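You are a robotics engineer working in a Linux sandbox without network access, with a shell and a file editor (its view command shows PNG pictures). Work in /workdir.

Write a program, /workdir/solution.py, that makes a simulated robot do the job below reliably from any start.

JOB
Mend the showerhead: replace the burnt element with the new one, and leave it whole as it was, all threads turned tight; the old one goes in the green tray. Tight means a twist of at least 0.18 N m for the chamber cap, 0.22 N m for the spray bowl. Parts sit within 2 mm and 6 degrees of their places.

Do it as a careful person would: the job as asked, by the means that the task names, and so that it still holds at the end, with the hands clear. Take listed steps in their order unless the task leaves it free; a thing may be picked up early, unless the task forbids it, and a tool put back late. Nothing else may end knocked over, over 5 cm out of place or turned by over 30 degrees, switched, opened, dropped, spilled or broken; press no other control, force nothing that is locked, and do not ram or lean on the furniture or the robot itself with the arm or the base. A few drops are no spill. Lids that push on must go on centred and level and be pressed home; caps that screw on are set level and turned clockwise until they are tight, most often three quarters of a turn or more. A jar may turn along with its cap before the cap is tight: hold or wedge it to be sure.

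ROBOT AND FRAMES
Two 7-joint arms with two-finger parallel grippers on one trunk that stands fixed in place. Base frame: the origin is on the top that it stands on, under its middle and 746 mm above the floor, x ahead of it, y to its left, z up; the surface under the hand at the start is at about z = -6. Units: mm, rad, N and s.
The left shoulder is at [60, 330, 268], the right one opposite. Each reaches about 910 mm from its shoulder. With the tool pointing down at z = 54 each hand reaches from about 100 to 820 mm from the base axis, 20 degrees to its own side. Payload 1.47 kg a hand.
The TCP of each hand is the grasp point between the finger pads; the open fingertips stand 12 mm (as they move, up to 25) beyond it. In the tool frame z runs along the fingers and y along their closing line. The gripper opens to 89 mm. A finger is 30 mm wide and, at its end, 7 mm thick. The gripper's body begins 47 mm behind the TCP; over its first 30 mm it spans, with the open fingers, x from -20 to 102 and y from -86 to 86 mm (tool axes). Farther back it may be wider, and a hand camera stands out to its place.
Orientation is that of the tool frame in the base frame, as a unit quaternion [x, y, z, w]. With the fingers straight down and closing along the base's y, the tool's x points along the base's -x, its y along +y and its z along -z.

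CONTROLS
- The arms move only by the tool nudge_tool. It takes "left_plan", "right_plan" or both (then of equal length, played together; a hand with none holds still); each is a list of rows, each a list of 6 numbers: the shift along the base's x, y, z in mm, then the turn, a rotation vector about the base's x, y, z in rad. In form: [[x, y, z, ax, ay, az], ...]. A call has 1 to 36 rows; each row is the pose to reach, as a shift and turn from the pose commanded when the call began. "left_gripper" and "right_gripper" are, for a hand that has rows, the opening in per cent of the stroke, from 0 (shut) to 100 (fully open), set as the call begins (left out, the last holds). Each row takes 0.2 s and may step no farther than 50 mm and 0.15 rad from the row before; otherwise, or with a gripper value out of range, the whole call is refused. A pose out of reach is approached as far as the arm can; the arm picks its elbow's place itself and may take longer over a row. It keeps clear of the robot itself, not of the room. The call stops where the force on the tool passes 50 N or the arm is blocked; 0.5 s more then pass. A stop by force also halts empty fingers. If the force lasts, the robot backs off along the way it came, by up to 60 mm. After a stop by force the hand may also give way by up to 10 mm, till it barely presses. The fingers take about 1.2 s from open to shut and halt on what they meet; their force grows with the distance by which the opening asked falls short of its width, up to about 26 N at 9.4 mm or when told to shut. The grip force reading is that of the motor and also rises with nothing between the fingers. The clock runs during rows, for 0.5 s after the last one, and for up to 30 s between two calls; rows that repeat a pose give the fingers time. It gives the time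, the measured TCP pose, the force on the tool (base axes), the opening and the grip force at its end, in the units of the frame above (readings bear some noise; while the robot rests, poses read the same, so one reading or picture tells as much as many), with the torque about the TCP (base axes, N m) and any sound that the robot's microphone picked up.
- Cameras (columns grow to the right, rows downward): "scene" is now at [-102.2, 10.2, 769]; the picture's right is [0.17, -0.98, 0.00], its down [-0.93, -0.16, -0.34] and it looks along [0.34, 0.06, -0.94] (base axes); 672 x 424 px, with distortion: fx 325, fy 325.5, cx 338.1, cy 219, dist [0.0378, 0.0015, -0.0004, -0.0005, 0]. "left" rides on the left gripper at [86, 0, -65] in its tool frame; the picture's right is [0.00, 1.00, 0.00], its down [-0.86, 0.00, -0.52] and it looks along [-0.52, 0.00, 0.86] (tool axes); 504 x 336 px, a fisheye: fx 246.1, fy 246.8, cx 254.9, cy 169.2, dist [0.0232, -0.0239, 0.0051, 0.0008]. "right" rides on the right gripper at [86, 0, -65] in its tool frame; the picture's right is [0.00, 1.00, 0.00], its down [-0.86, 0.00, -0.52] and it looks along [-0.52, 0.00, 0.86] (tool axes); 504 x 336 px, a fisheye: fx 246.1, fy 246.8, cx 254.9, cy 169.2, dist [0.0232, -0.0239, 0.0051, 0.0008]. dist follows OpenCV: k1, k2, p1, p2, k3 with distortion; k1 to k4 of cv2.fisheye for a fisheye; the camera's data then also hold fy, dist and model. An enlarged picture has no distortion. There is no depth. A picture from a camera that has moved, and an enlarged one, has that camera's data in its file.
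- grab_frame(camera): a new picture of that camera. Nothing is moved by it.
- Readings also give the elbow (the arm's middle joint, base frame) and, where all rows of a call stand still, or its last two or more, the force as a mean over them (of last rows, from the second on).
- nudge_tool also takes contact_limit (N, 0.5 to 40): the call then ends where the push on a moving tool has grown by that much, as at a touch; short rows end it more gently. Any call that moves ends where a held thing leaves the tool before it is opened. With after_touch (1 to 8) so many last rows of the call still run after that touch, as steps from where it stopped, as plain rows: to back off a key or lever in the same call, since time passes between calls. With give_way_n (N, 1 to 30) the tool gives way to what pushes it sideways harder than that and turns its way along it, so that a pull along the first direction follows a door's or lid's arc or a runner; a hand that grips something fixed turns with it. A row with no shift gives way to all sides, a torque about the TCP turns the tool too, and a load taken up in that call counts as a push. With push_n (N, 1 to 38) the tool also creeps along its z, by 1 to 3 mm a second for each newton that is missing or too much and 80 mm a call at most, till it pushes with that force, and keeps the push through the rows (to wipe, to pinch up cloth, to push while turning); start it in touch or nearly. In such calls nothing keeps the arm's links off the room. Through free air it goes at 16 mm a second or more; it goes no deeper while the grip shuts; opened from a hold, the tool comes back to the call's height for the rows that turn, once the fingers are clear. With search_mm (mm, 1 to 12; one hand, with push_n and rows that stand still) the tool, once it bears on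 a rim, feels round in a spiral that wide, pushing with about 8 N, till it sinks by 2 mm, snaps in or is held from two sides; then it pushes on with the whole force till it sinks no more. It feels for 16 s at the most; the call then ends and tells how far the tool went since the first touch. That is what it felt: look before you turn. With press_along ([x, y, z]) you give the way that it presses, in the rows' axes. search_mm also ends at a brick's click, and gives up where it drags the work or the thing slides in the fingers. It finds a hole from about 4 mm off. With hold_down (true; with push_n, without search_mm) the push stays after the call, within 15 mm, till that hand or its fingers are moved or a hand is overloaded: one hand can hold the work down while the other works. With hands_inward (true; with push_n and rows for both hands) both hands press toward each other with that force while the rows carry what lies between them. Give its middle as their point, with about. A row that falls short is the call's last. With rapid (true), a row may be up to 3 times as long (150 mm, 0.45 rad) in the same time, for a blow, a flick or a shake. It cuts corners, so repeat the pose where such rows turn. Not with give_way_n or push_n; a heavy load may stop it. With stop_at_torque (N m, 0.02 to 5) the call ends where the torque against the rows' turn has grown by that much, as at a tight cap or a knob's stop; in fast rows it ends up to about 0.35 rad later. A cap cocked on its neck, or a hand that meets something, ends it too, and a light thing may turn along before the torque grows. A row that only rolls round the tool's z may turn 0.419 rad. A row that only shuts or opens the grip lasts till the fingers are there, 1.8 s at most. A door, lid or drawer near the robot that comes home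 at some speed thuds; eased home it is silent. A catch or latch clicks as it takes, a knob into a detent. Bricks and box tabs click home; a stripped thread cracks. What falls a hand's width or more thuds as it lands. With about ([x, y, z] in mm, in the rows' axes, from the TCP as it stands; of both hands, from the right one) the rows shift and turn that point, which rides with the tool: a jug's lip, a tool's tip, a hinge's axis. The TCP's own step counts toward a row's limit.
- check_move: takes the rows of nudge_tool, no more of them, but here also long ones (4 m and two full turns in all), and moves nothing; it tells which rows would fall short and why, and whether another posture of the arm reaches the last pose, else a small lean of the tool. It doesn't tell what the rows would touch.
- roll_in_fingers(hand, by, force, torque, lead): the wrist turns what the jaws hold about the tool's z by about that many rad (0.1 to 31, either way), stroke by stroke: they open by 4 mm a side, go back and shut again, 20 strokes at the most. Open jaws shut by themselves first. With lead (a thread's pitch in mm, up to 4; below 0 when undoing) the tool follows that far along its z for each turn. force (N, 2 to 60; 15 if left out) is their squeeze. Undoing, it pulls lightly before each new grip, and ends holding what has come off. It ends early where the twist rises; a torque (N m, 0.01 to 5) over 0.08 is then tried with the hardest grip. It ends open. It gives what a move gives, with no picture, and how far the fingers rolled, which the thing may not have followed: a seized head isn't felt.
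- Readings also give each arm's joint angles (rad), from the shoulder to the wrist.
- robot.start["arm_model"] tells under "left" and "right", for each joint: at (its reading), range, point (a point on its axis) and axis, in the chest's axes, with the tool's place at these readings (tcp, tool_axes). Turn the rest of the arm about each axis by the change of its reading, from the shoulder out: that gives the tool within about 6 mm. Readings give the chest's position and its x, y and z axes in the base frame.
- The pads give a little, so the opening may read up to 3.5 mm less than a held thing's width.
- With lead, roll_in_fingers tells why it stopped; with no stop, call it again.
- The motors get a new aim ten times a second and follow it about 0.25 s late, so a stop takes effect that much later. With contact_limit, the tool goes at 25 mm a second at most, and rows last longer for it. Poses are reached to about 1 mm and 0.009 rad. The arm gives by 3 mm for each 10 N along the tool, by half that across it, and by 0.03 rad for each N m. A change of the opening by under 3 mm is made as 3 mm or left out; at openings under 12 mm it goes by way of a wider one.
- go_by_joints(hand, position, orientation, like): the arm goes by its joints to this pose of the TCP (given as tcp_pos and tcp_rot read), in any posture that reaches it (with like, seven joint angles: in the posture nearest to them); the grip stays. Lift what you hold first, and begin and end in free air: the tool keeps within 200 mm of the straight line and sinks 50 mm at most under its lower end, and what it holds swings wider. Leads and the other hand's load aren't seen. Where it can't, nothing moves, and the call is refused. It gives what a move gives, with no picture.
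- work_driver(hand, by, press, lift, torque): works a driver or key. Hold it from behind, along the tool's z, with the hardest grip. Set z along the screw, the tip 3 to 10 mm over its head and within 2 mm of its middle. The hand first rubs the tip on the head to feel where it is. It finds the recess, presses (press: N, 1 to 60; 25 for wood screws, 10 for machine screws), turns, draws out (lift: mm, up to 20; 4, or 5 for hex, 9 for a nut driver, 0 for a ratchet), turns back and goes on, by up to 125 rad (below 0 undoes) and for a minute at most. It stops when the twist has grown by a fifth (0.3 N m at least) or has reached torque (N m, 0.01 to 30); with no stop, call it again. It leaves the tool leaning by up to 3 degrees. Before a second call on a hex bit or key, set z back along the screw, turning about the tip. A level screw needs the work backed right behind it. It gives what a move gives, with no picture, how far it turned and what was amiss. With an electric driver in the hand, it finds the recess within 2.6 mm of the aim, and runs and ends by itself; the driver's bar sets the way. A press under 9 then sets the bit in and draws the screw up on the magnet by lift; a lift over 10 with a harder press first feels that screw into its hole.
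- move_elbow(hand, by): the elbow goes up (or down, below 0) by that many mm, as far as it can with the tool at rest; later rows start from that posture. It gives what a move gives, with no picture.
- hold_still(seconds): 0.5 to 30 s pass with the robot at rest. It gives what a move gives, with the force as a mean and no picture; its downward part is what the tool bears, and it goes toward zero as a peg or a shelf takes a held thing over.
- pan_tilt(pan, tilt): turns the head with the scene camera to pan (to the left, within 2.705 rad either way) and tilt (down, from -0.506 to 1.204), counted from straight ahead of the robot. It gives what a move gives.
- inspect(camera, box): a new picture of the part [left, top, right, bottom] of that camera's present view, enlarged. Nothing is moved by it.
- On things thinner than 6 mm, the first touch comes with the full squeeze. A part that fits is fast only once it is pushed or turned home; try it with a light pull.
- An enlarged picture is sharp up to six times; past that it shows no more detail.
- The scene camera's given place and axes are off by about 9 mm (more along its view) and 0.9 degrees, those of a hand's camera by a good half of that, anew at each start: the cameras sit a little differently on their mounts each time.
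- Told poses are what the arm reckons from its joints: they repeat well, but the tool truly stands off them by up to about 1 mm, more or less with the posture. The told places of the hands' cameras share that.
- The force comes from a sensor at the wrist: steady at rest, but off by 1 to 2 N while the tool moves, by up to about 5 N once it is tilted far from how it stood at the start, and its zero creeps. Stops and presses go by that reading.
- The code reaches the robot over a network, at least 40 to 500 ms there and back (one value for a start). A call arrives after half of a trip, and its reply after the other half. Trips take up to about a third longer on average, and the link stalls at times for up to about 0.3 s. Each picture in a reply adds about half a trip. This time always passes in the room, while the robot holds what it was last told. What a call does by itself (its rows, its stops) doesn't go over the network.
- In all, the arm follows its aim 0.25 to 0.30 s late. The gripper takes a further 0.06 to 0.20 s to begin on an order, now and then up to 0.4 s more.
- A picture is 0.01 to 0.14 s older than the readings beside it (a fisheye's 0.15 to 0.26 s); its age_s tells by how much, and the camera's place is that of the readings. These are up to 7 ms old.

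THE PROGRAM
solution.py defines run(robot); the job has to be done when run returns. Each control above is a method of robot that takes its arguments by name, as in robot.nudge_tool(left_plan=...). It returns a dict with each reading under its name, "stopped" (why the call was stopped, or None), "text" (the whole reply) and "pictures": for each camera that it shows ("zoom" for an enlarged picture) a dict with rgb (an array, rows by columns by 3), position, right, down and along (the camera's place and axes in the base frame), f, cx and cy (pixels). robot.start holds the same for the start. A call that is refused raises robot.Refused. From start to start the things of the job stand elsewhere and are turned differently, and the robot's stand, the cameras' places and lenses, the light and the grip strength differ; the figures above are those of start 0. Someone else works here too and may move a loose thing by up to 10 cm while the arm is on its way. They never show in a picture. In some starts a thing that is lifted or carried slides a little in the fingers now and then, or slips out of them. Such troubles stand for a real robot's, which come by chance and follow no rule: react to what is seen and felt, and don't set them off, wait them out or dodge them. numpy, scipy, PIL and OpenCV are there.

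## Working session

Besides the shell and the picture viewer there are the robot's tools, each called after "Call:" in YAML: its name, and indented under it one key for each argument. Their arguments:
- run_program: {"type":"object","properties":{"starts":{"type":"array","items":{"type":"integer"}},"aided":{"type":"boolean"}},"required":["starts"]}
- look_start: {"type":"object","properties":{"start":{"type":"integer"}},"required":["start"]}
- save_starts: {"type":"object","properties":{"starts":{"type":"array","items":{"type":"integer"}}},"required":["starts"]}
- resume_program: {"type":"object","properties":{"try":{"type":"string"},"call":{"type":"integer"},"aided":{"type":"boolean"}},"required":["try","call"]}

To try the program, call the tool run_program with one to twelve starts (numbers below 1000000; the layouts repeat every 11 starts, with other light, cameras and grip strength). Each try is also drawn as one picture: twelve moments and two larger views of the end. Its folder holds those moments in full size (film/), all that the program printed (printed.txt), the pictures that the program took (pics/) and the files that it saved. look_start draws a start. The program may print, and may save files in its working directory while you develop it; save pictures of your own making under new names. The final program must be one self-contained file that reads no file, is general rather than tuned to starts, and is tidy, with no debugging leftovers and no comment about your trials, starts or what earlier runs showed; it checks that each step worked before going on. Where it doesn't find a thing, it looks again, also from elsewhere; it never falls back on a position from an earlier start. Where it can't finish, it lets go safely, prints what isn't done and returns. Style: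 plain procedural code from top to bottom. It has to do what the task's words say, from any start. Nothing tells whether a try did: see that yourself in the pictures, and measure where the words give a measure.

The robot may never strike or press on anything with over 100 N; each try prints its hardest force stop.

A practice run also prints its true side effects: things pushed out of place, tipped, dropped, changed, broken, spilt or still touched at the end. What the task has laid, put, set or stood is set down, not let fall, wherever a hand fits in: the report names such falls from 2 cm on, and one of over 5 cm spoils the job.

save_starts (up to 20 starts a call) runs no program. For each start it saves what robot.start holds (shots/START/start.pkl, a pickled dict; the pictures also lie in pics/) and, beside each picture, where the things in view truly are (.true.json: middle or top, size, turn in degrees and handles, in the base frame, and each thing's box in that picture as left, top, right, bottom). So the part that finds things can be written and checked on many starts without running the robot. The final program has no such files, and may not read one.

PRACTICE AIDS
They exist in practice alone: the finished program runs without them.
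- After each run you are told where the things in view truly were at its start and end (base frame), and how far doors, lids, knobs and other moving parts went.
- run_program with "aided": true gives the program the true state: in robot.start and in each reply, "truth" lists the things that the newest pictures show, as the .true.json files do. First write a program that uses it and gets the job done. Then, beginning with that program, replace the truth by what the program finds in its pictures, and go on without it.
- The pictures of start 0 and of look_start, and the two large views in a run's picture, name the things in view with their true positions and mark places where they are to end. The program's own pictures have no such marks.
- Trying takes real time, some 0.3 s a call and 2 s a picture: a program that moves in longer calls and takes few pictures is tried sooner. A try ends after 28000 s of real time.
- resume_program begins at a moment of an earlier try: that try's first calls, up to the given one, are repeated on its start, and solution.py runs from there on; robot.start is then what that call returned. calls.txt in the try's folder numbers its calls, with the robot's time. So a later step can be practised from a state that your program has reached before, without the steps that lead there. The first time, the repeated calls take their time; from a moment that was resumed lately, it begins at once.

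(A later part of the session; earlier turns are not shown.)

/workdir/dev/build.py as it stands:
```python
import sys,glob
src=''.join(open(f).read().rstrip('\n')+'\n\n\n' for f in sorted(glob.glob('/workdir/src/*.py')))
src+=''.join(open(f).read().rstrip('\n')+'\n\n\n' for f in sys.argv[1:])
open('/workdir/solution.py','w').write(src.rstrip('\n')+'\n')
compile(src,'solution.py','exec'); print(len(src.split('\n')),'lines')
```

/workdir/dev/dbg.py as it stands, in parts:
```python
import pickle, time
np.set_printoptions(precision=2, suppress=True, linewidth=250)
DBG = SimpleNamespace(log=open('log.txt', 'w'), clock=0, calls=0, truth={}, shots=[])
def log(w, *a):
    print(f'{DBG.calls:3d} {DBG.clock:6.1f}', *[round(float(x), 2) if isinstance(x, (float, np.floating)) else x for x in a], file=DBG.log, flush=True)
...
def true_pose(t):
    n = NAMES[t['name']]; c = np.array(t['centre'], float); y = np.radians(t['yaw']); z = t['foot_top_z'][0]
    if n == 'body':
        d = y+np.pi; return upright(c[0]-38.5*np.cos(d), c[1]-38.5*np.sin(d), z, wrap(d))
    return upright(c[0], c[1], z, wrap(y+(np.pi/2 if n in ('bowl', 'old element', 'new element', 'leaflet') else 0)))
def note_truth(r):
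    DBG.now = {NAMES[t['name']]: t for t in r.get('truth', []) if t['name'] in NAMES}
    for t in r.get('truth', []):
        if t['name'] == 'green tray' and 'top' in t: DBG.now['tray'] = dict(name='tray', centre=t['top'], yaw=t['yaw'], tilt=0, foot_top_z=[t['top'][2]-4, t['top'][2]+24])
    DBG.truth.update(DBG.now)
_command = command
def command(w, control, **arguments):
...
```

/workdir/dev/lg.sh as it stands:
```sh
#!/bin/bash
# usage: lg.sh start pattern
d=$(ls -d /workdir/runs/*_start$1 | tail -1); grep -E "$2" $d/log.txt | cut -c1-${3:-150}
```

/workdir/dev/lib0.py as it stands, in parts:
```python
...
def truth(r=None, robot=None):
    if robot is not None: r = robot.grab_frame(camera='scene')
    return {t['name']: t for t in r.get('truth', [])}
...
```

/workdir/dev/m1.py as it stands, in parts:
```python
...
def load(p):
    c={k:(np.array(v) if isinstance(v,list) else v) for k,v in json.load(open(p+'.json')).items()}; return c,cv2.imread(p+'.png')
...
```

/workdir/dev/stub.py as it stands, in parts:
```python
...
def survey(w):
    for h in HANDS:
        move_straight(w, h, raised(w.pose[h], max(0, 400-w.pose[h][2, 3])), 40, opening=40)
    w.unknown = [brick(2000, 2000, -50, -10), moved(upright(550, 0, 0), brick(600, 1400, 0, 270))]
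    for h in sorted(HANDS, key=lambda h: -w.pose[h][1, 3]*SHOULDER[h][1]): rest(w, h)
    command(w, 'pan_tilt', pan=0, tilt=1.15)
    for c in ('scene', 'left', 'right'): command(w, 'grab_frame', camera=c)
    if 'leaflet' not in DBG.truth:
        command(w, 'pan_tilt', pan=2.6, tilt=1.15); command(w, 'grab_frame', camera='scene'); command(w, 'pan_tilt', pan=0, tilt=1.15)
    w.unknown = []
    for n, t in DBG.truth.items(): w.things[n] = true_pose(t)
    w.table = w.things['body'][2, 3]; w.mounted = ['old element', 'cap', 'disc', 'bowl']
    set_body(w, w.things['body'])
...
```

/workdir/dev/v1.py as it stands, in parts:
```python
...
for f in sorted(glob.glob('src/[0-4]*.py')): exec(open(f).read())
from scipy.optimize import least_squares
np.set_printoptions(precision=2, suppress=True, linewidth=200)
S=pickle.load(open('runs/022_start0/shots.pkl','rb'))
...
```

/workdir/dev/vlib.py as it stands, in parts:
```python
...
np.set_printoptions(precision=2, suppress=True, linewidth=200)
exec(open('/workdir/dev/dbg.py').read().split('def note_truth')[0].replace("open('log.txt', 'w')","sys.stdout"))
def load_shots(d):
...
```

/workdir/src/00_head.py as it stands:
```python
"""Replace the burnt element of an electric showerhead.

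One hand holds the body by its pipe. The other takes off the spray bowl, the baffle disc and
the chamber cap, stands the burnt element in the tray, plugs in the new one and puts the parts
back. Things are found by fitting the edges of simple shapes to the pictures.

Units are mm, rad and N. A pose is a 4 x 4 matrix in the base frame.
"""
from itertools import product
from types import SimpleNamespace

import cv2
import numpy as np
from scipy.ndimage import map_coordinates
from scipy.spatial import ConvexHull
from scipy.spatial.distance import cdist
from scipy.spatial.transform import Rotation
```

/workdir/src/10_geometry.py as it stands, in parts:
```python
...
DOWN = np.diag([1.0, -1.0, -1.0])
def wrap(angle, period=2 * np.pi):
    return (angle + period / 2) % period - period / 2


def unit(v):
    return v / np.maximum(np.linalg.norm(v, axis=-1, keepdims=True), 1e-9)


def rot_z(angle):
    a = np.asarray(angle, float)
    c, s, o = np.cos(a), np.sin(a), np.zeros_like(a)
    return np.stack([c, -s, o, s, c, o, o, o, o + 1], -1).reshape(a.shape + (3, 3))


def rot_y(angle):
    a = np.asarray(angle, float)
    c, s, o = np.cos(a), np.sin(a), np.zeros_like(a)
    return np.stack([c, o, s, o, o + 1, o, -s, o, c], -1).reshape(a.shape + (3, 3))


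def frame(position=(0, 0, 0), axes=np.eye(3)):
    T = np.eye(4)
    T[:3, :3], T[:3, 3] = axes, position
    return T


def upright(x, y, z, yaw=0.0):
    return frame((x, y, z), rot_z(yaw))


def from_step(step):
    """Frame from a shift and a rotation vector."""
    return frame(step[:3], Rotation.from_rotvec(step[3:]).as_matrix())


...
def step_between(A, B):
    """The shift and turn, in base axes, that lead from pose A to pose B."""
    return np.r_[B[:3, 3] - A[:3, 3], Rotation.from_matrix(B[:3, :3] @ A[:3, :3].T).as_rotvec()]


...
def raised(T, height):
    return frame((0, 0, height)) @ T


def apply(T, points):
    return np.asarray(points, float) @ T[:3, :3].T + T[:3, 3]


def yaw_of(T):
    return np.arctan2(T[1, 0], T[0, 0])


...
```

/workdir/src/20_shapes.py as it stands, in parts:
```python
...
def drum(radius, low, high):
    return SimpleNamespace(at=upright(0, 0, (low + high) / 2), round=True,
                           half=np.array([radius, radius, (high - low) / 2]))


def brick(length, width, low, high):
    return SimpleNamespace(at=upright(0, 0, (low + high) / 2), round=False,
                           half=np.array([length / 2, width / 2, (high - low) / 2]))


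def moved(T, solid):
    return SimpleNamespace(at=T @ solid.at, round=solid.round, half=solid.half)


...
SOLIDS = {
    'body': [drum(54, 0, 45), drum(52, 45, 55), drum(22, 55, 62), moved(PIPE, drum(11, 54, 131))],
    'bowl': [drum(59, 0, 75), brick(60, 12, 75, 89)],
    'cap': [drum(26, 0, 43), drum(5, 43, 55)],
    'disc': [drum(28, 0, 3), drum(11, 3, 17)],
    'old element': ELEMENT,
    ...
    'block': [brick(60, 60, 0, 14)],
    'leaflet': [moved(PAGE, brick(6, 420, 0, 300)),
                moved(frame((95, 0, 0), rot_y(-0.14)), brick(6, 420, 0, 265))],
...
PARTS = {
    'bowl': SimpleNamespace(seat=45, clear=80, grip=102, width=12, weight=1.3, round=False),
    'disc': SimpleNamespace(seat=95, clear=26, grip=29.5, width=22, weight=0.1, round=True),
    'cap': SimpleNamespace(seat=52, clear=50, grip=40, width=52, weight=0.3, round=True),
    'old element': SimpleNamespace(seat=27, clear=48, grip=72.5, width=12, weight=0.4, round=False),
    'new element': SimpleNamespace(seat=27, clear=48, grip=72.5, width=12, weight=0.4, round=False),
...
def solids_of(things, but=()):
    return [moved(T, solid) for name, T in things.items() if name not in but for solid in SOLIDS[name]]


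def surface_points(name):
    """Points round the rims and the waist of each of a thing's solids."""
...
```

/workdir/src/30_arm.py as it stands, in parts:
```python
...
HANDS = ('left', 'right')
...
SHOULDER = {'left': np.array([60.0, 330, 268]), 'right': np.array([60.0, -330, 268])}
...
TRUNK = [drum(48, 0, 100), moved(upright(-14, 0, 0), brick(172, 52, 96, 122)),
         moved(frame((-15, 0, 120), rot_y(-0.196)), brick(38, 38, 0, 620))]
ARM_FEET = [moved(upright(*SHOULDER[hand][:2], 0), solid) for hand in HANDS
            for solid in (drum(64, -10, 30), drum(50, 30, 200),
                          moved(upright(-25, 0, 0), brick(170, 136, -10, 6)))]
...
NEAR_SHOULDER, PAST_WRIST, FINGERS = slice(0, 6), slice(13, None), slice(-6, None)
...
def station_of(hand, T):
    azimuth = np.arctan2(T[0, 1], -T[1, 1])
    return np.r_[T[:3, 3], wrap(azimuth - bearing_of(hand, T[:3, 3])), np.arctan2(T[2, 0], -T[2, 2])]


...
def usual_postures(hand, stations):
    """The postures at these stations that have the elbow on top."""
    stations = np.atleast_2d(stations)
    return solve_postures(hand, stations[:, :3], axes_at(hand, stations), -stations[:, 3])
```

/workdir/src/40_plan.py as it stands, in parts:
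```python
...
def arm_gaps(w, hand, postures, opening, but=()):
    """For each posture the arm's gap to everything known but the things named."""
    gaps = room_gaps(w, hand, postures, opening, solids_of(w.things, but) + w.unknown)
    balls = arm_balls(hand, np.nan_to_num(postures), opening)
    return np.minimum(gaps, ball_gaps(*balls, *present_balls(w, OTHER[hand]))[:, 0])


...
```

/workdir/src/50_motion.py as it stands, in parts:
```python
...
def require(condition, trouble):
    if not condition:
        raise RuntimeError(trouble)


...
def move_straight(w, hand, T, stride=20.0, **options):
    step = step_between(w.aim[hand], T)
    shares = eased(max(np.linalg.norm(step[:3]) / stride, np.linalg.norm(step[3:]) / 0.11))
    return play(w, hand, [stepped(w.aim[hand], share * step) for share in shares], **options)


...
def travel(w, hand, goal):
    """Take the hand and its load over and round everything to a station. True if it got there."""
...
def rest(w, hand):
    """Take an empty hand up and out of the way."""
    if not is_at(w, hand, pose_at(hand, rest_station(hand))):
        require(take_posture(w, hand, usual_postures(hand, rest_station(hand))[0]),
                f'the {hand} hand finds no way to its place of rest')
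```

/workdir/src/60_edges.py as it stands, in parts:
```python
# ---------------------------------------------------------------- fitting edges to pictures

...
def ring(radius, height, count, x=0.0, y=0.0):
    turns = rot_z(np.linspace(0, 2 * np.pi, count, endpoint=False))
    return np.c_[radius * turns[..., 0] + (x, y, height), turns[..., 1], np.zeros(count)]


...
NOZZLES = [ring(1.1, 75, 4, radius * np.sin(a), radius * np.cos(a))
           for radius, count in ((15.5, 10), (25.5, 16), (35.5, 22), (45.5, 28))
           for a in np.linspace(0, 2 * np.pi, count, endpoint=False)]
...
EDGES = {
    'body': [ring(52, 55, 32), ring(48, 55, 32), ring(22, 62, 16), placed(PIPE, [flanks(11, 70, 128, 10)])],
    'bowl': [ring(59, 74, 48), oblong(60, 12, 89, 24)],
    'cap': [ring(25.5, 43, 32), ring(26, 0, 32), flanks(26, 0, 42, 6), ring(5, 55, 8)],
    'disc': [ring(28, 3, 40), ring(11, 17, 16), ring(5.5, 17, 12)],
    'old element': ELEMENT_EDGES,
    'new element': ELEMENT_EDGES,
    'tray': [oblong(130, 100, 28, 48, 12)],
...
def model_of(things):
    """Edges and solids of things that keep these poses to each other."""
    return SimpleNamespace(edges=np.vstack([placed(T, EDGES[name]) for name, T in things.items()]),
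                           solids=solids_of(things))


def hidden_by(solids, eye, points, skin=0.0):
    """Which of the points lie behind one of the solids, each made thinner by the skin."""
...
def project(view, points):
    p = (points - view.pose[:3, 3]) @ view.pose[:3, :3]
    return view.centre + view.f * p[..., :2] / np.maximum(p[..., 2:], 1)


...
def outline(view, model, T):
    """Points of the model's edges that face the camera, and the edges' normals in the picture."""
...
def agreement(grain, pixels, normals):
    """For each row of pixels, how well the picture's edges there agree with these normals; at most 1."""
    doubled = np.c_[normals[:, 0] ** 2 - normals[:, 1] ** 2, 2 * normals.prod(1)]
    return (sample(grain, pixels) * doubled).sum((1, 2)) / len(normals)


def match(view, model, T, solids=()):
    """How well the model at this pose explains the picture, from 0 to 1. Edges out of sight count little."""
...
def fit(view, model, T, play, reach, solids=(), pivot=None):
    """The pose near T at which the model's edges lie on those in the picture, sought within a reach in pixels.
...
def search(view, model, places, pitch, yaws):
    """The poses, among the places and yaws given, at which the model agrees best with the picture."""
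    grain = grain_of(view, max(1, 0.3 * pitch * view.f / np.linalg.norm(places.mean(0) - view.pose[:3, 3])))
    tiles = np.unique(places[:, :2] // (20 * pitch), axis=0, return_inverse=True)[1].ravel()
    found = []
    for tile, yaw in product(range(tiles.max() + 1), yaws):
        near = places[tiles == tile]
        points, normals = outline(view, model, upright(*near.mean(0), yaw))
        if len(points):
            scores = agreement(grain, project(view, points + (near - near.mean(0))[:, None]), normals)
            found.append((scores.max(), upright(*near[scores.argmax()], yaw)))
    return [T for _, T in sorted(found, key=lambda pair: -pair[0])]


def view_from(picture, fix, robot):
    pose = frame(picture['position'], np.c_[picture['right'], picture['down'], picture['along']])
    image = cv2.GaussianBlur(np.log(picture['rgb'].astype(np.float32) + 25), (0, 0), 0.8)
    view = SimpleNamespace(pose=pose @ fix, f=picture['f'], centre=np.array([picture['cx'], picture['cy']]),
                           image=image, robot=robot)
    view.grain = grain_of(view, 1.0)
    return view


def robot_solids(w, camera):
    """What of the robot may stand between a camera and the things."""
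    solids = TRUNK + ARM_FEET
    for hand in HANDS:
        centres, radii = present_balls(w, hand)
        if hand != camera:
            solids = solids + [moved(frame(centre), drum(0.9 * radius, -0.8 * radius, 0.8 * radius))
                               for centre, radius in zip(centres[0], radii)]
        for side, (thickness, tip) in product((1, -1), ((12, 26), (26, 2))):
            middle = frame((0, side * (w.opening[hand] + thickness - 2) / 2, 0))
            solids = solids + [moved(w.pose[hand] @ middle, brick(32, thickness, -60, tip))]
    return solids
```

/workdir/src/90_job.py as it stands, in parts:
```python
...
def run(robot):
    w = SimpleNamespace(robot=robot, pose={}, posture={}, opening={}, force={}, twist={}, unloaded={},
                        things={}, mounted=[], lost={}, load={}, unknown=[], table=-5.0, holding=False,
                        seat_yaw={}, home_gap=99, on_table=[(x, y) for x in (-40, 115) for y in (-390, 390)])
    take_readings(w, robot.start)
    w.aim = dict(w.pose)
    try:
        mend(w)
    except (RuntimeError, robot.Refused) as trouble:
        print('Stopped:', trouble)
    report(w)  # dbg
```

View /tmp/v.png

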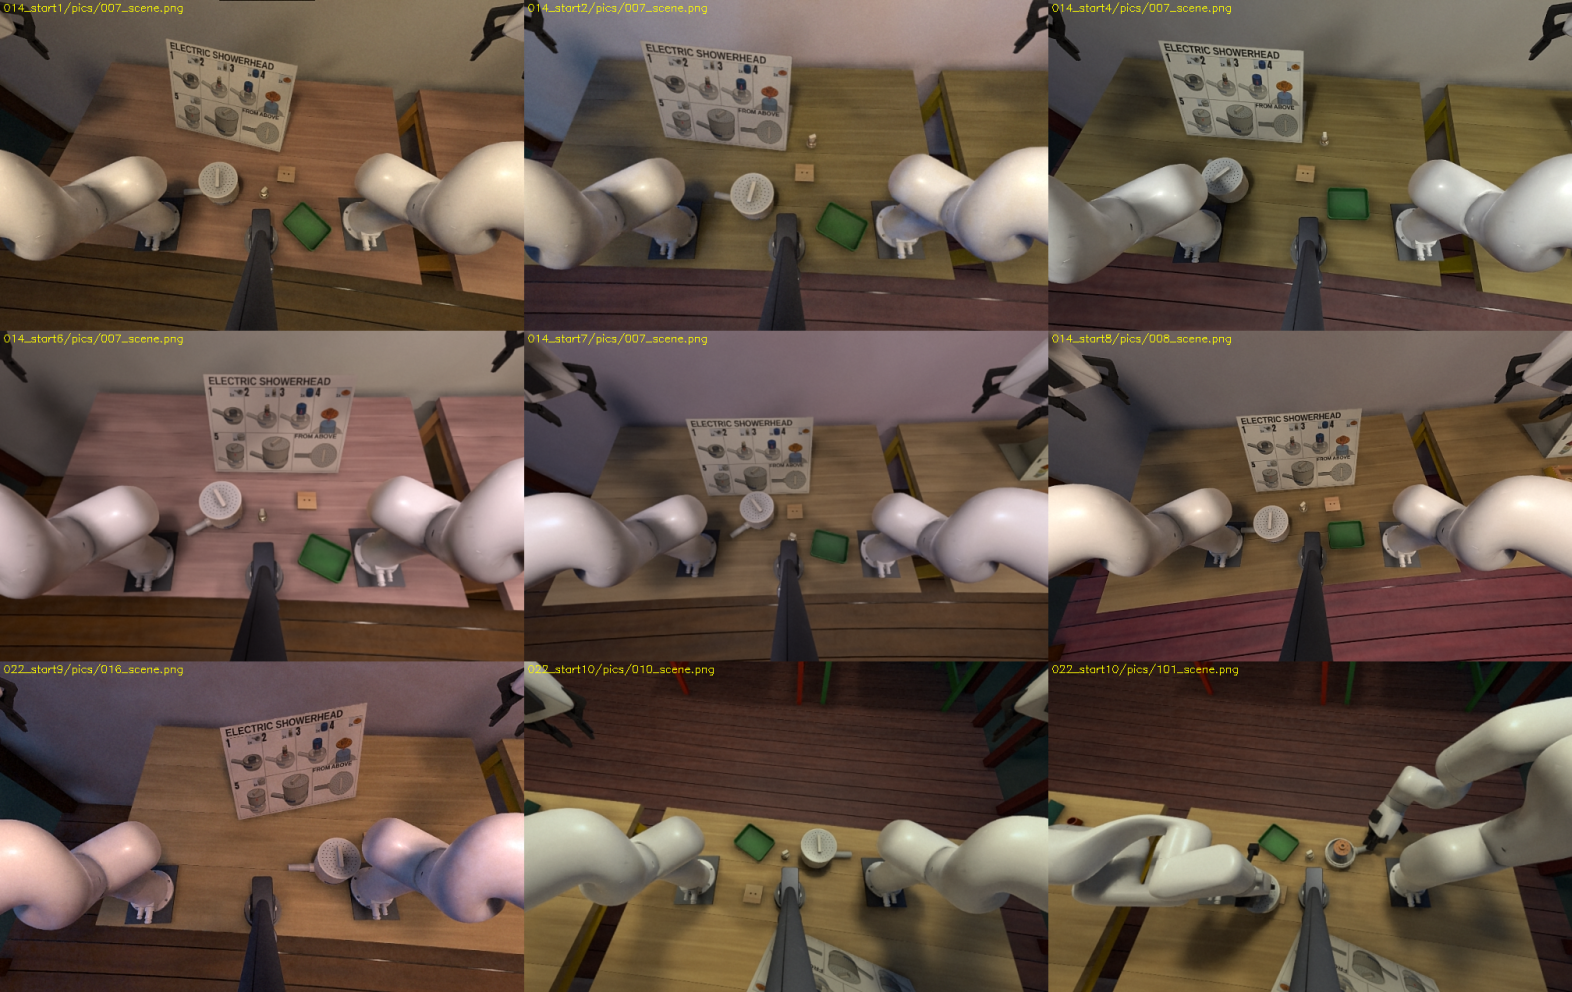

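```bash
cd /workdir && sed -i "s/'leaflet': \[moved(PAGE, brick(6, 420, 0, 300)),/'leaflet': [moved(PAGE @ frame((3, 0, 0)), brick(6, 420, 0, 300)),/" src/20_shapes.py && cat > src/70_looking.py <<'E'
# ---------------------------------------------------------------- looking for things

HEAD_TILT = 1.2
LOOKING_DOWN = 0.35
SYMMETRY = {'body': 1, 'leaflet': 1, 'block': 4}
LEAST_MATCH = {'leaflet': 0.35}


def note_cameras(w, pictures):
    """Keep where the cameras sit: that of the scene in the base frame, a hand's in its tool frame."""
    for name, picture in pictures.items():
        camera = w.cameras.setdefault(name, SimpleNamespace(fix=np.eye(4), doubt=12.0))
        camera.mount = np.linalg.inv(w.pose.get(name, np.eye(4))) @ pose_in(picture)
        camera.f, camera.centre = picture['f'], np.array([picture['cx'], picture['cy']])
        camera.size, camera.fisheye = np.array(picture['rgb'].shape[1::-1]), picture.get('model') == 'fisheye'


def raw_pixels(w, name, points):
    """About where points lie in a camera's whole picture."""
    camera = w.cameras[name]
    p = apply(np.linalg.inv(w.pose.get(name, np.eye(4)) @ camera.mount @ camera.fix), points)
    angle = np.arctan2(np.linalg.norm(p[:, :2], axis=1), p[:, 2])[:, None]
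    return camera.centre + camera.f * unit(p[:, :2]) * (angle if camera.fisheye else np.tan(np.minimum(angle, 1.3)))


def zoom(w, name, points):
    """An enlarged view of the points, as far as the camera has them in its field; None if it has none."""
    camera, pixels = w.cameras[name], raw_pixels(w, name, points)
    rim = np.array([50 * camera.fisheye, 0])
    low, high = np.clip([pixels.min(0) - 6, pixels.max(0) + 6], rim, camera.size - rim)
    if (high - low).min() < 12:
        return None
    half = np.maximum((high - low) / 2, min(0.4 * (high - low).max(), camera.size[1] / 2))
    half = np.maximum(half, camera.size[0] / 12)
    middle = np.clip((low + high) / 2, half, camera.size - half)
    box = np.r_[middle - half, middle + half].round().astype(int).tolist()
    picture = command(w, 'inspect', camera=name, box=box)['pictures']['zoom']
    return view_from(picture, camera.fix, robot_solids(w, name))


def turn_head(w, point):
    camera = w.cameras['scene']
    if np.abs(raw_pixels(w, 'scene', [point]) / camera.size - 0.5).max() > 0.3:
        x, y, _ = point - camera.mount[:3, 3]
        pan = float(np.clip(np.arctan2(y, x), -2.7, 2.7))
        note_cameras(w, {'scene': command(w, 'pan_tilt', pan=pan, tilt=HEAD_TILT)['pictures']['scene']})


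def hover(w, hand, point, distance, pitch=LOOKING_DOWN, roll=0.0):
    """Bring a hand's camera to where it sees a point, as nearly as may be in the way asked. True if it is there."""
    mount = w.cameras[hand].mount
    gaze, poses, costs = apply(mount, (0, -0.2 * distance, distance)), [], []
    for turn, *aside in product(np.arange(0, 6.2, 0.39), (0, -0.25, 0.25), (0, -0.25, 0.25), (0, 0.4)):
        axes = rot_z(turn) @ DOWN @ rot_y(pitch)
        poses.append(frame(point - axes @ gaze + distance * np.array(aside), axes))
        costs.append(20 * np.linalg.norm(aside))
    stations = np.array([station_of(hand, T) for T in poses])
    gaps = arm_gaps(w, hand, usual_postures(hand, stations), w.opening[hand])
    eyes = np.array([(T @ mount)[:3, 3] for T in poses])
    usable = (gaps > 10) & ~hidden_by(solids_of(w.things) + TRUNK + ARM_FEET, point, eyes)
    costs = costs + 10 * np.abs(stations[:, 3] - roll) - np.minimum(gaps, 35)
    return any(travel(w, hand, station) for station in stations[usable][np.argsort(costs[usable])][:12:4])


def rest_height(w, name):
    return w.table + (PARTS[name].seat if name in w.mounted else 0)


def spot(w, camera, name, near, radius):
    """Look for a thing within a radius of a place. Gives its pose and the view of it, or None."""
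    model, shape = model_of({name: np.eye(4)}), surface_points(name)
    size, middle = np.abs(shape[:, :2]).max(), np.r_[near[:2], rest_height(w, name)]
    view = zoom(w, camera, middle + np.vstack([ring(radius + size, z, 16)[:, :3] for z in (0, shape[:, 2].max())]))
    if view is None:
        return None
    others = solids_of(w.things, but=[name] + (w.mounted + ['body']) * (name == 'bowl'))
    pitch = np.clip(radius / 25, max(1.2, size / 50), min(size / 8, 12))
    steps = np.arange(-radius, radius + pitch, pitch)
    places = middle + np.array(list(product(steps, steps, [0])))
    lever = np.linalg.norm(np.cross(np.cross((0, 0, 1), model.edges[:, :3]), model.edges[:, 3:6]), axis=1).max()
    period = 2 * np.pi / SYMMETRY.get(name, 2)
    yaws = np.linspace(0, period, 1 + int(period * lever / pitch / 1.5), endpoint=False)
    reach = max(2.5, pitch * view.f / np.linalg.norm(middle - view.pose[:3, 3]))
    play = np.array([10, 10, w.cameras[camera].doubt, 0, 0, 0.3])
    poses = [fit(view, model, T, play, reach, others) for T in search(view, model, places, pitch, yaws)[:12]]
    scores = np.array([match(view, model, T, others) for T in poses])
    log(w, 'spot', camera, name, near, radius, np.sort(scores)[::-1][:4], poses[scores.argmax()][:3, 3] if poses else '')  # dbg
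    least = LEAST_MATCH.get(name, 0.45)
    for i in np.argsort(-scores)[:3]:
        if radius <= 25:
            return SimpleNamespace(pose=poses[i], view=view) if scores[i] > least else None
        sight = scores[i] > 0.6 * least and spot(w, camera, name, poses[i][:2, 3], 15)
        if sight:
            return sight
    return None


def tiles_round(near, width, radius):
    steps = width * np.arange(-(radius // width), radius // width + 1)
    offsets = sorted(product(steps, steps), key=np.linalg.norm)
    return [near + offset for offset in np.array(offsets) if np.linalg.norm(offset) <= radius]


def seek(w, name, near, radius):
    """Look for a thing round a place, from the head and then from the hands. Gives its pose or None."""
    width = 1000 if name == 'leaflet' else 400
    for tile in tiles_round(near, width, radius):
        point = np.r_[tile, w.table + 140]
        turn_head(w, point)
        sight = spot(w, 'scene', name, tile, width / 2)
        hand = min(HANDS, key=lambda hand: np.linalg.norm(point - SHOULDER[hand]))
        if not sight and name != 'leaflet' and hover(w, hand, point, 330):
            sight = spot(w, hand, name, tile, width / 2)
            rest(w, hand)
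        if sight:
            return upright(*sight.pose[:2, 3], rest_height(w, name), yaw_of(sight.pose))
    return None


def fit_nozzles(sight, play):
    """The bowl's pose in a view, made exact by the nozzles in its face."""
    model = SimpleNamespace(edges=np.vstack(NOZZLES + EDGES['bowl']), solids=SOLIDS['bowl'])
    return fit(sight.view, model, sight.pose, np.array(play), 3.0)


def calibrate(w, hand):
    """Find how a hand's camera truly sits, and the table's height, from several views of the bowl."""
    camera, views = w.cameras[hand], []
    for way in ((190, 0, -2.3), (190, 0.4, -0.9), (190, -0.3, 0.5), (190, 0, 1.9), (270, 0.2, 0)):
        sight = (hover(w, hand, apply(w.things['bowl'], (0, 0, 92)), *way)
                 and spot(w, hand, 'bowl', w.things['bowl'][:2, 3], 25))
        if sight:
            T = fit_nozzles(sight, [5, 5, 5, 0.03, 0.03, 0.05])
            views.append((sight.view.pose @ np.linalg.inv(camera.fix), np.linalg.inv(sight.view.pose) @ T))
            w.things['bowl'] = upright(*T[:2, 3], w.things['bowl'][2, 3], yaw_of(T))

    def misses(x):
        bowls = [told @ from_step(x[:6]) @ seen for told, seen in views]
        rows = [np.r_[T[:3, 3] - x[6:9], T[:2, 2], wrap(yaw_of(T) - x[9], np.pi)] for T in bowls]
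        return np.r_[np.ravel(rows / np.repeat([0.4, 0.004], 3)), x[:6] / np.repeat([4, 0.008], 3)]

    result = least_squares(misses, np.r_[np.zeros(6), w.things['bowl'][:3, 3], yaw_of(w.things['bowl'])])
    log(w, 'calibrated', hand, len(views), result.x * np.r_[1, 1, 1, 57, 57, 57, 1, 1, 1, 57], np.abs(result.fun).max(), '\n', result.fun.reshape(-1, 6))  # dbg
    if len(views) < 3 or np.abs(result.fun).max() > 5:
        return False
    camera.fix, camera.doubt = from_step(result.x[:6]), 0.7
    w.table += result.x[8] - rest_height(w, 'bowl')
    w.things['bowl'] = upright(*result.x[6:])
    return True


def find_pipe(w, hand):
    """The pose of the body under the bowl, or None if its pipe isn't seen."""
    place = np.r_[w.things['bowl'][:2, 3], w.table]
    model = SimpleNamespace(edges=EDGES['body'][-1], solids=[])
    bowl = [moved(frame(place), drum(58, 0, 120))]
    for roll in (0, 1.6, -1.6):
        view = hover(w, hand, place + (0, 0, 140), 250, roll=roll) and zoom(w, hand, place + ring(140, 25, 16)[:, :3])
        if view:
            poses = search(view, model, place[None], 4, np.radians(range(0, 360, 2)))[:20]
            poses = [fit(view, model, T, np.array([0, 0, 0, 0, 0, 0.1]), 4, bowl) for T in poses]
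            scores = [match(view, model, T, bowl) for T in poses]
            log(w, 'pipe', np.sort(scores)[::-4])  # dbg
            if max(scores) > 0.45:
                return poses[np.argmax(scores)]
    return None


def survey(w):
    """Clear the view, and find everything that stands on the table."""
    for hand in HANDS:
        move_straight(w, hand, raised(w.pose[hand], max(0, 400 - w.pose[hand][2, 3])), 40, opening=40)
    w.unknown = [moved(upright(550, 0, 0), brick(600, 1400, 0, 270))]
    for hand in sorted(HANDS, key=lambda hand: -w.pose[hand][1, 3] * SHOULDER[hand][1]):
        rest(w, hand)
    w.unknown = []
    for near in ((400, 0), (-400, 0)):
        T = seek(w, 'leaflet', np.array(near), 0)
        if T is not None:
            w.things['leaflet'] = T
            break
    T = seek(w, 'bowl', np.array([200, 50]), 600)
    require(T is not None, 'the showerhead is nowhere to be seen')
    w.things['bowl'] = T
    hand = min(HANDS, key=lambda hand: abs(np.linalg.norm(T[:2, 3] - SHOULDER[hand][:2]) - 400))
    require(calibrate(w, hand), 'no calibration')
    w.things['body'] = find_pipe(w, hand)
    require(w.things['body'] is not None, 'no pipe')
    rest(w, hand)
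    turn_head(w, T[:3, 3])
    sight = spot(w, 'scene', 'bowl', T[:2, 3], 25)
    if sight:
        shift = w.things['bowl'][:3, 3] - fit_nozzles(sight, [5, 5, 15, 0, 0, 0.05])[:3, 3]
        w.cameras['scene'].fix, w.cameras['scene'].doubt = frame(shift @ sight.view.pose[:3, :3]), 4.0
    for name in ('tray', 'new element', 'block'):
        T = seek(w, name, 0.5 * w.things['bowl'][:2, 3] + (80, -50), 600)
        if T is not None:
            w.things[name] = T
E
python3 - <<'E'
p='/workdir/src/60_edges.py'; s=open(p).read()
s=s.replace('''def view_from(picture, fix, robot):
    pose = frame(picture['position'], np.c_[picture['right'], picture['down'], picture['along']])
''','''def pose_in(picture):
    return frame(picture['position'], Rotation.from_matrix(
        np.c_[picture['right'], picture['down'], picture['along']]).as_matrix())


def view_from(picture, fix, robot):
''').replace("pose=pose @ fix","pose=pose_in(picture) @ fix")
s=s.replace('''        if hand != camera:
            solids = solids + [moved(frame(centre), drum(0.9 * radius, -0.8 * radius, 0.8 * radius))
                               for centre, radius in zip(centres[0], radii)]
''','''        balls = list(zip(centres[0], radii))[NEAR_SHOULDER if hand == camera else slice(None)]
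        solids = solids + [moved(frame(centre), drum(0.85 * radius, -0.7 * radius, 0.7 * radius))
                           for centre, radius in balls]
''')
a=s.index('    found = []\n    for tile, yaw'); b=s.index('def pose_in')
s=s[:a]+'''    best = {}
    for tile, yaw in product(range(tiles.max() + 1), yaws):
        near = places[tiles == tile]
        points, normals = outline(view, model, upright(*near.mean(0), yaw))
        if len(points):
            scores = agreement(grain, project(view, points + (near - near.mean(0))[:, None]), normals)
            key = tile, yaw // 1.1
            if key not in best or scores.max() > best[key][0]:
                best[key] = scores.max(), upright(*near[scores.argmax()], yaw)
    return [T for _, T in sorted(best.values(), key=lambda pair: -pair[0])]


'''+s[b:]
open(p,'w').write(s)
p='/workdir/src/00_head.py'; s=open(p).read()
s=s.replace("from scipy.ndimage import map_coordinates\n","from scipy.optimize import least_squares\n"); open(p,'w').write(s)
p='/workdir/src/90_job.py'; s=open(p).read()
s=s.replace("mounted=[],","mounted=['old element', 'cap', 'disc', 'bowl'], cameras={},").replace("    w.aim = dict(w.pose)\n","    note_cameras(w, robot.start['pictures'])\n    w.aim = dict(w.pose)\n"); open(p,'w').write(s)
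p='/workdir/dev/dbg.py'; s=open(p).read()
s=s.replace("""        note_truth(r)
    ex =""","""        note_truth(r)
    if control == 'inspect':
        c = dict(r['pictures']['zoom']); c['rgb'] = cv2.imencode('.png', c['rgb'])[1]
        fr = sys._getframe(2); tag = fr.f_code.co_name+' '+str(fr.f_locals.get('name', ''))
        DBG.shots.append(dict(tag=tag, by=sys._getframe(3).f_code.co_name, near=fr.f_locals.get('near'), radius=fr.f_locals.get('radius'), table=w.table, camera=arguments['camera'], pic=c, fix=w.cameras[arguments['camera']].fix, doubt=w.cameras[arguments['camera']].doubt, pose=dict(w.pose), posture=dict(w.posture), opening=dict(w.opening), truth=dict(DBG.truth), call=DBG.calls, mounted=list(w.mounted), things=dict(w.things), load={h: vars(l).copy() for h, l in w.load.items()}))
    ex =""").replace("import pickle, time","import pickle, time, sys")
open(p,'w').write(s)
E
cat > dev/only_survey.py <<'E'
def mend(w):
    survey(w)
    for n in ('leaflet','bowl','body','tray','new element','block'):
        if n not in w.things: print(n,'MISSING',end='; ')
        elif n in DBG.truth:
            d=step_between(true_pose(DBG.truth[n]),w.things[n]); print(n[:4],d[:3].round(1),round(np.degrees(wrap(d[5],2*np.pi/SYMMETRY.get(n,2))),1),end='; ')
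E
python3 dev/build.py dev/dbg.py dev/only_survey.py
```

```text
1511 lines
```

Call:
run_program:
  starts: [0,4]
  aided: true

```text
start 0: the program ran to its end; ended at 72 s after 43 calls; force stops 0; side effects: none; picture: runs/023_start0/film.png
truly, at the start (base frame, mm): showerhead body middle [184.0, 90.0, 25.0], turned -102.0 degrees; new element middle [287.0, 79.0, 25.0], turned -155.0 degrees; spray bowl middle [176.0, 53.0, 84.0], turned -102.0 degrees; green tray top [107.0, -146.0, -2.0], turned -124.0 degrees; showerhead leaflet middle [458.0, 41.0, 127.0], turned -102.0 degrees; small wooden block middle [236.0, -103.0, 1.0], turned -97.0 degrees; tray middle [107.0, -146.0, 8.0], turned -124.0 degrees
truly, at the end (base frame, mm): showerhead body middle [184.0, 90.0, 25.0], turned -102.0 degrees; new element middle [287.0, 79.0, 25.0], turned -155.0 degrees; spray bowl middle [176.0, 53.0, 84.0], turned -102.0 degrees; green tray top [107.0, -146.0, -2.0], turned -124.0 degrees
leaf [-6.9  3.6  1. ] 0.3; bowl [ 0.2 -0.3 -1.6] -0.0; body [ 0.2  0.4 -1.6] 0.3; tray [ 0.2 -2.8 -1.6] 0.2; new  [ 1.1 -0.8 -1.6] -0.3; bloc [ 0.3 -2.  -1.6] 0.3; END new [111  27  31]t0 bowl[ 0  1 90]t0 old t None cpu 11

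start 4: the program ran to its end; ended at 61 s after 31 calls; force stops 0; side effects: none; picture: runs/023_start4/film.png
truly, at the start (base frame, mm): showerhead body middle [223.0, 275.0, 25.0], turned -137.0 degrees; new element middle [370.0, -56.0, 25.0], turned -91.0 degrees; spray bowl middle [194.0, 249.0, 83.0], turned -137.0 degrees; green tray top [139.0, -124.0, -2.0], turned -92.0 degrees; showerhead leaflet middle [484.0, 226.0, 126.0], turned -95.0 degrees; small wooden block middle [246.0, 11.0, 1.0], turned -96.0 degrees; tray middle [139.0, -124.0, 8.0], turned -92.0 degrees
truly, at the end (base frame, mm): showerhead body middle [223.0, 275.0, 25.0], turned -137.0 degrees; new element middle [370.0, -56.0, 25.0], turned -91.0 degrees; spray bowl middle [194.0, 249.0, 83.0], turned -137.0 degrees; green tray top [139.0, -124.0, -2.0], turned -92.0 degrees; showerhead leaflet middle [484.0, 226.0, 126.0], turned -95.0 degrees; small wooden block middle [246.0, 11.0, 1.0], turned -96.0 degrees
Stopped: no calibration
END new [ 175 -305   31]t0 bowl[-1  0 89]t0 old t None cpu 7
```

```bash
cd /workdir && dev/lg.sh 0 '.' 170 | head -50
```

```text
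 10   14.8 spot scene leaflet [400   0] 500.0 [0.64 0.49 0.44 0.38] [442.24  39.77   4.05]
 11   14.8 spot scene leaflet [442.24  39.77] 15 [0.84 0.36 0.12 0.09] [451.06  44.64  -2.97]
 12   14.8 spot scene bowl [200  50] 200.0 [0.9  0.9  0.63 0.4 ] [173.9   55.    36.79]
 13   14.8 spot scene bowl [173.9  55. ] 15 [0.91 0.85 0.66 0.58] [174.57  54.73  34.57]
 15   25.8 travel right 4 399.6 [160.39  69.75 250.17  -2.15   0.  ] True
 16   25.8 spot right bowl [174.57  54.73] 25 [0.85 0.75 0.65 0.3 ] [176.81  57.44  35.95]
 17   30.4 travel right 4 249.8 [116.31  32.5  232.8   -1.03   0.4 ] True
 18   30.4 spot right bowl [176.4  57.4] 25 [0.94 0.83 0.66 0.39] [172.87  54.9   33.9 ]
 19   35.9 travel right 5 271.0 [173.23  69.21 251.     0.27  -0.3 ] True
 20   35.9 spot right bowl [172.88  54.03] 25 [0.83 0.72 0.66 0.44] [172.54  48.65  36.42]
 22   45.3 travel right 5 451.8 [193.68  47.92 250.17   1.89   0.  ] True
 23   45.3 spot right bowl [173.03  48.18] 25 [0.9  0.9  0.83 0.8 ] [179.49  48.93  35.74]
 25   52.4 travel right 4 324.42 [167.79  20.66 324.42  -0.1    0.2 ] True
 26   52.4 spot right bowl [180.05  50.05] 25 [0.9  0.74 0.67 0.47] [171.85  51.07  34.52]
 26   52.4 calibrated right 5 [  5.26  -1.31  -3.99   0.09  -0.41  -0.19 176.24  52.74  37.41 167.12] 2.42 
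 [[ 0.96 -0.12  1.47 -0.26 -0.58 -0.19]
 [-0.16 -1.64 -0.09  0.61  1.61  0.15]
 [-0.29 -0.86 -1.7  -0.1   0.03 -0.36]
 [ 0.66  1.01  0.97 -1.42 -2.31  0.26]
 [-1.17  1.61 -0.65 -0.29 -2.42  0.14]
 [ 1.31 -0.33 -1.    0.19 -0.89 -0.41]]
 27   55.0 travel right 4 324.7 [152.94  -2.73 297.51  -0.12   0.35] True
 31   59.1 pipe [ 0.79 -0.04]
 36   66.3 spot scene bowl [174.57  54.73] 25 [0.9  0.9  0.66 0.58] [174.38  54.78  35.1 ]
 37   66.3 spot scene tray [168.12 -23.63] 200.0 [0.88 0.82 0.56 0.53] [ 103.96 -143.17   -7.12]
 38   66.3 spot scene tray [ 103.96 -143.17] 15 [0.95 0.9  0.78 0.78] [ 107.15 -148.83   -7.82]
 39   66.3 spot scene new element [168.12 -23.63] 200.0 [0.82 0.82 0.26 0.26] [288.02  78.3   -7.96]
 40   66.3 spot scene new element [288.02  78.3 ] 15 [0.91 0.91 0.91 0.91] [288.13  78.22  -8.65]
 41   66.3 spot scene block [168.12 -23.63] 200.0 [0.98 0.98 0.48 0.4 ] [ 236.79 -104.91   -5.66]
 42   66.3 spot scene block [ 236.79 -104.91] 15 [0.99 0.99 0.99 0.99] [ 236.33 -105.02   -4.96]
 43   66.3 body [184.0, 90.0, 25.0] -102.0 0 [-6.0, 56.0]
 43   66.3 new element [287.0, 79.0, 25.0] -155.0 0 [-6.0, 56.0]
 43   66.3 bowl [176.0, 53.0, 84.0] -102.0 0 [39.0, 128.0]
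 43   66.3 leaflet [458.0, 41.0, 127.0] -102.0 0 [-6.0, 260.0]
 43   66.3 block [236.0, -103.0, 1.0] -97.0 0 [-6.0, 8.0]
 43   66.3 tray [107.0, -146.0, -2.0] -124.0 0 [-6.0, 22.0]
```

```bash
cd /workdir && dev/lg.sh 4 '.' 220 | head -24
```

```text
  8   13.1 spot scene leaflet [400   0] 500.0 [0.63 0.45 0.44 0.41] [467.54 239.39   5.91]
  9   13.1 spot scene leaflet [467.54 239.39] 15 [0.79 0.69 0.52 0.38] [465.24 235.71   7.29]
 10   13.1 spot scene bowl [200  50] 200.0 [0.83 0.78 0.54 0.37] [177.9  257.61  48.95]
 11   13.1 spot scene bowl [177.9  257.61] 15 [0.9  0.9  0.75 0.74] [176.32 256.43  51.58]
 13   25.4 travel right 4 400.0 [209.42 224.68 250.2   -2.13   0.  ] True
 20   35.1 spot right bowl [176.32 256.43] 25 [0.43 0.42 0.4  0.31] [202.1  239.38  42.43]
 22   44.1 travel right 5 380.8 [150.56 148.52 232.57  -0.21   0.4 ] True
 23   44.1 spot right bowl [176.32 256.43] 25 [0.44 0.41 0.4  0.4 ] [191.12 246.46  36.96]
 24   48.5 travel right 4 327.23 [218.3  222.4  327.23   0.66  -0.3 ] True
 25   48.5 spot right bowl [176.32 256.43] 25 [0.62 0.52 0.4  0.39] [198.35 247.86  39.93]
 26   53.4 travel right 4 326.4 [268.3  193.48 250.2    1.93   0.  ] True
 27   53.4 spot right bowl [199.47 241.59] 25 [0.53 0.43 0.32 0.31] [198.84 245.18  36.09]
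 29   60.0 travel right 4 324.35 [253.77 219.22 324.35  -0.06   0.2 ] True
 30   60.0 spot right bowl [199.23 249.22] 25 [0.51 0.47 0.36 0.32] [199.37 249.85  38.71]
 30   60.0 calibrated right 3 [  1.34   6.5   -6.45   1.31  -0.67   0.58 196.08 249.22  37.63 131.17] 7.75 
 [[ 1.09  0.05  1.61  2.07  2.72 -4.07]
 [-0.79 -0.57 -0.27  5.37 -1.28  1.74]
 [-0.29  0.52 -1.34  0.08  7.75  2.33]
 [ 0.34  1.62 -1.61  2.87 -1.47  1.28]]
 31   60.0 body [223.0, 275.0, 25.0] -137.0 0 [-6.0, 56.0]
 31   60.0 new element [370.0, -56.0, 25.0] -91.0 0 [-6.0, 56.0]
 31   60.0 bowl [194.0, 249.0, 83.0] -137.0 0 [39.0, 128.0]
 31   60.0 leaflet [484.0, 226.0, 126.0] -95.0 0 [-6.0, 259.0]
 31   60.0 block [246.0, 11.0, 1.0] -96.0 0 [-6.0, 8.0]
```

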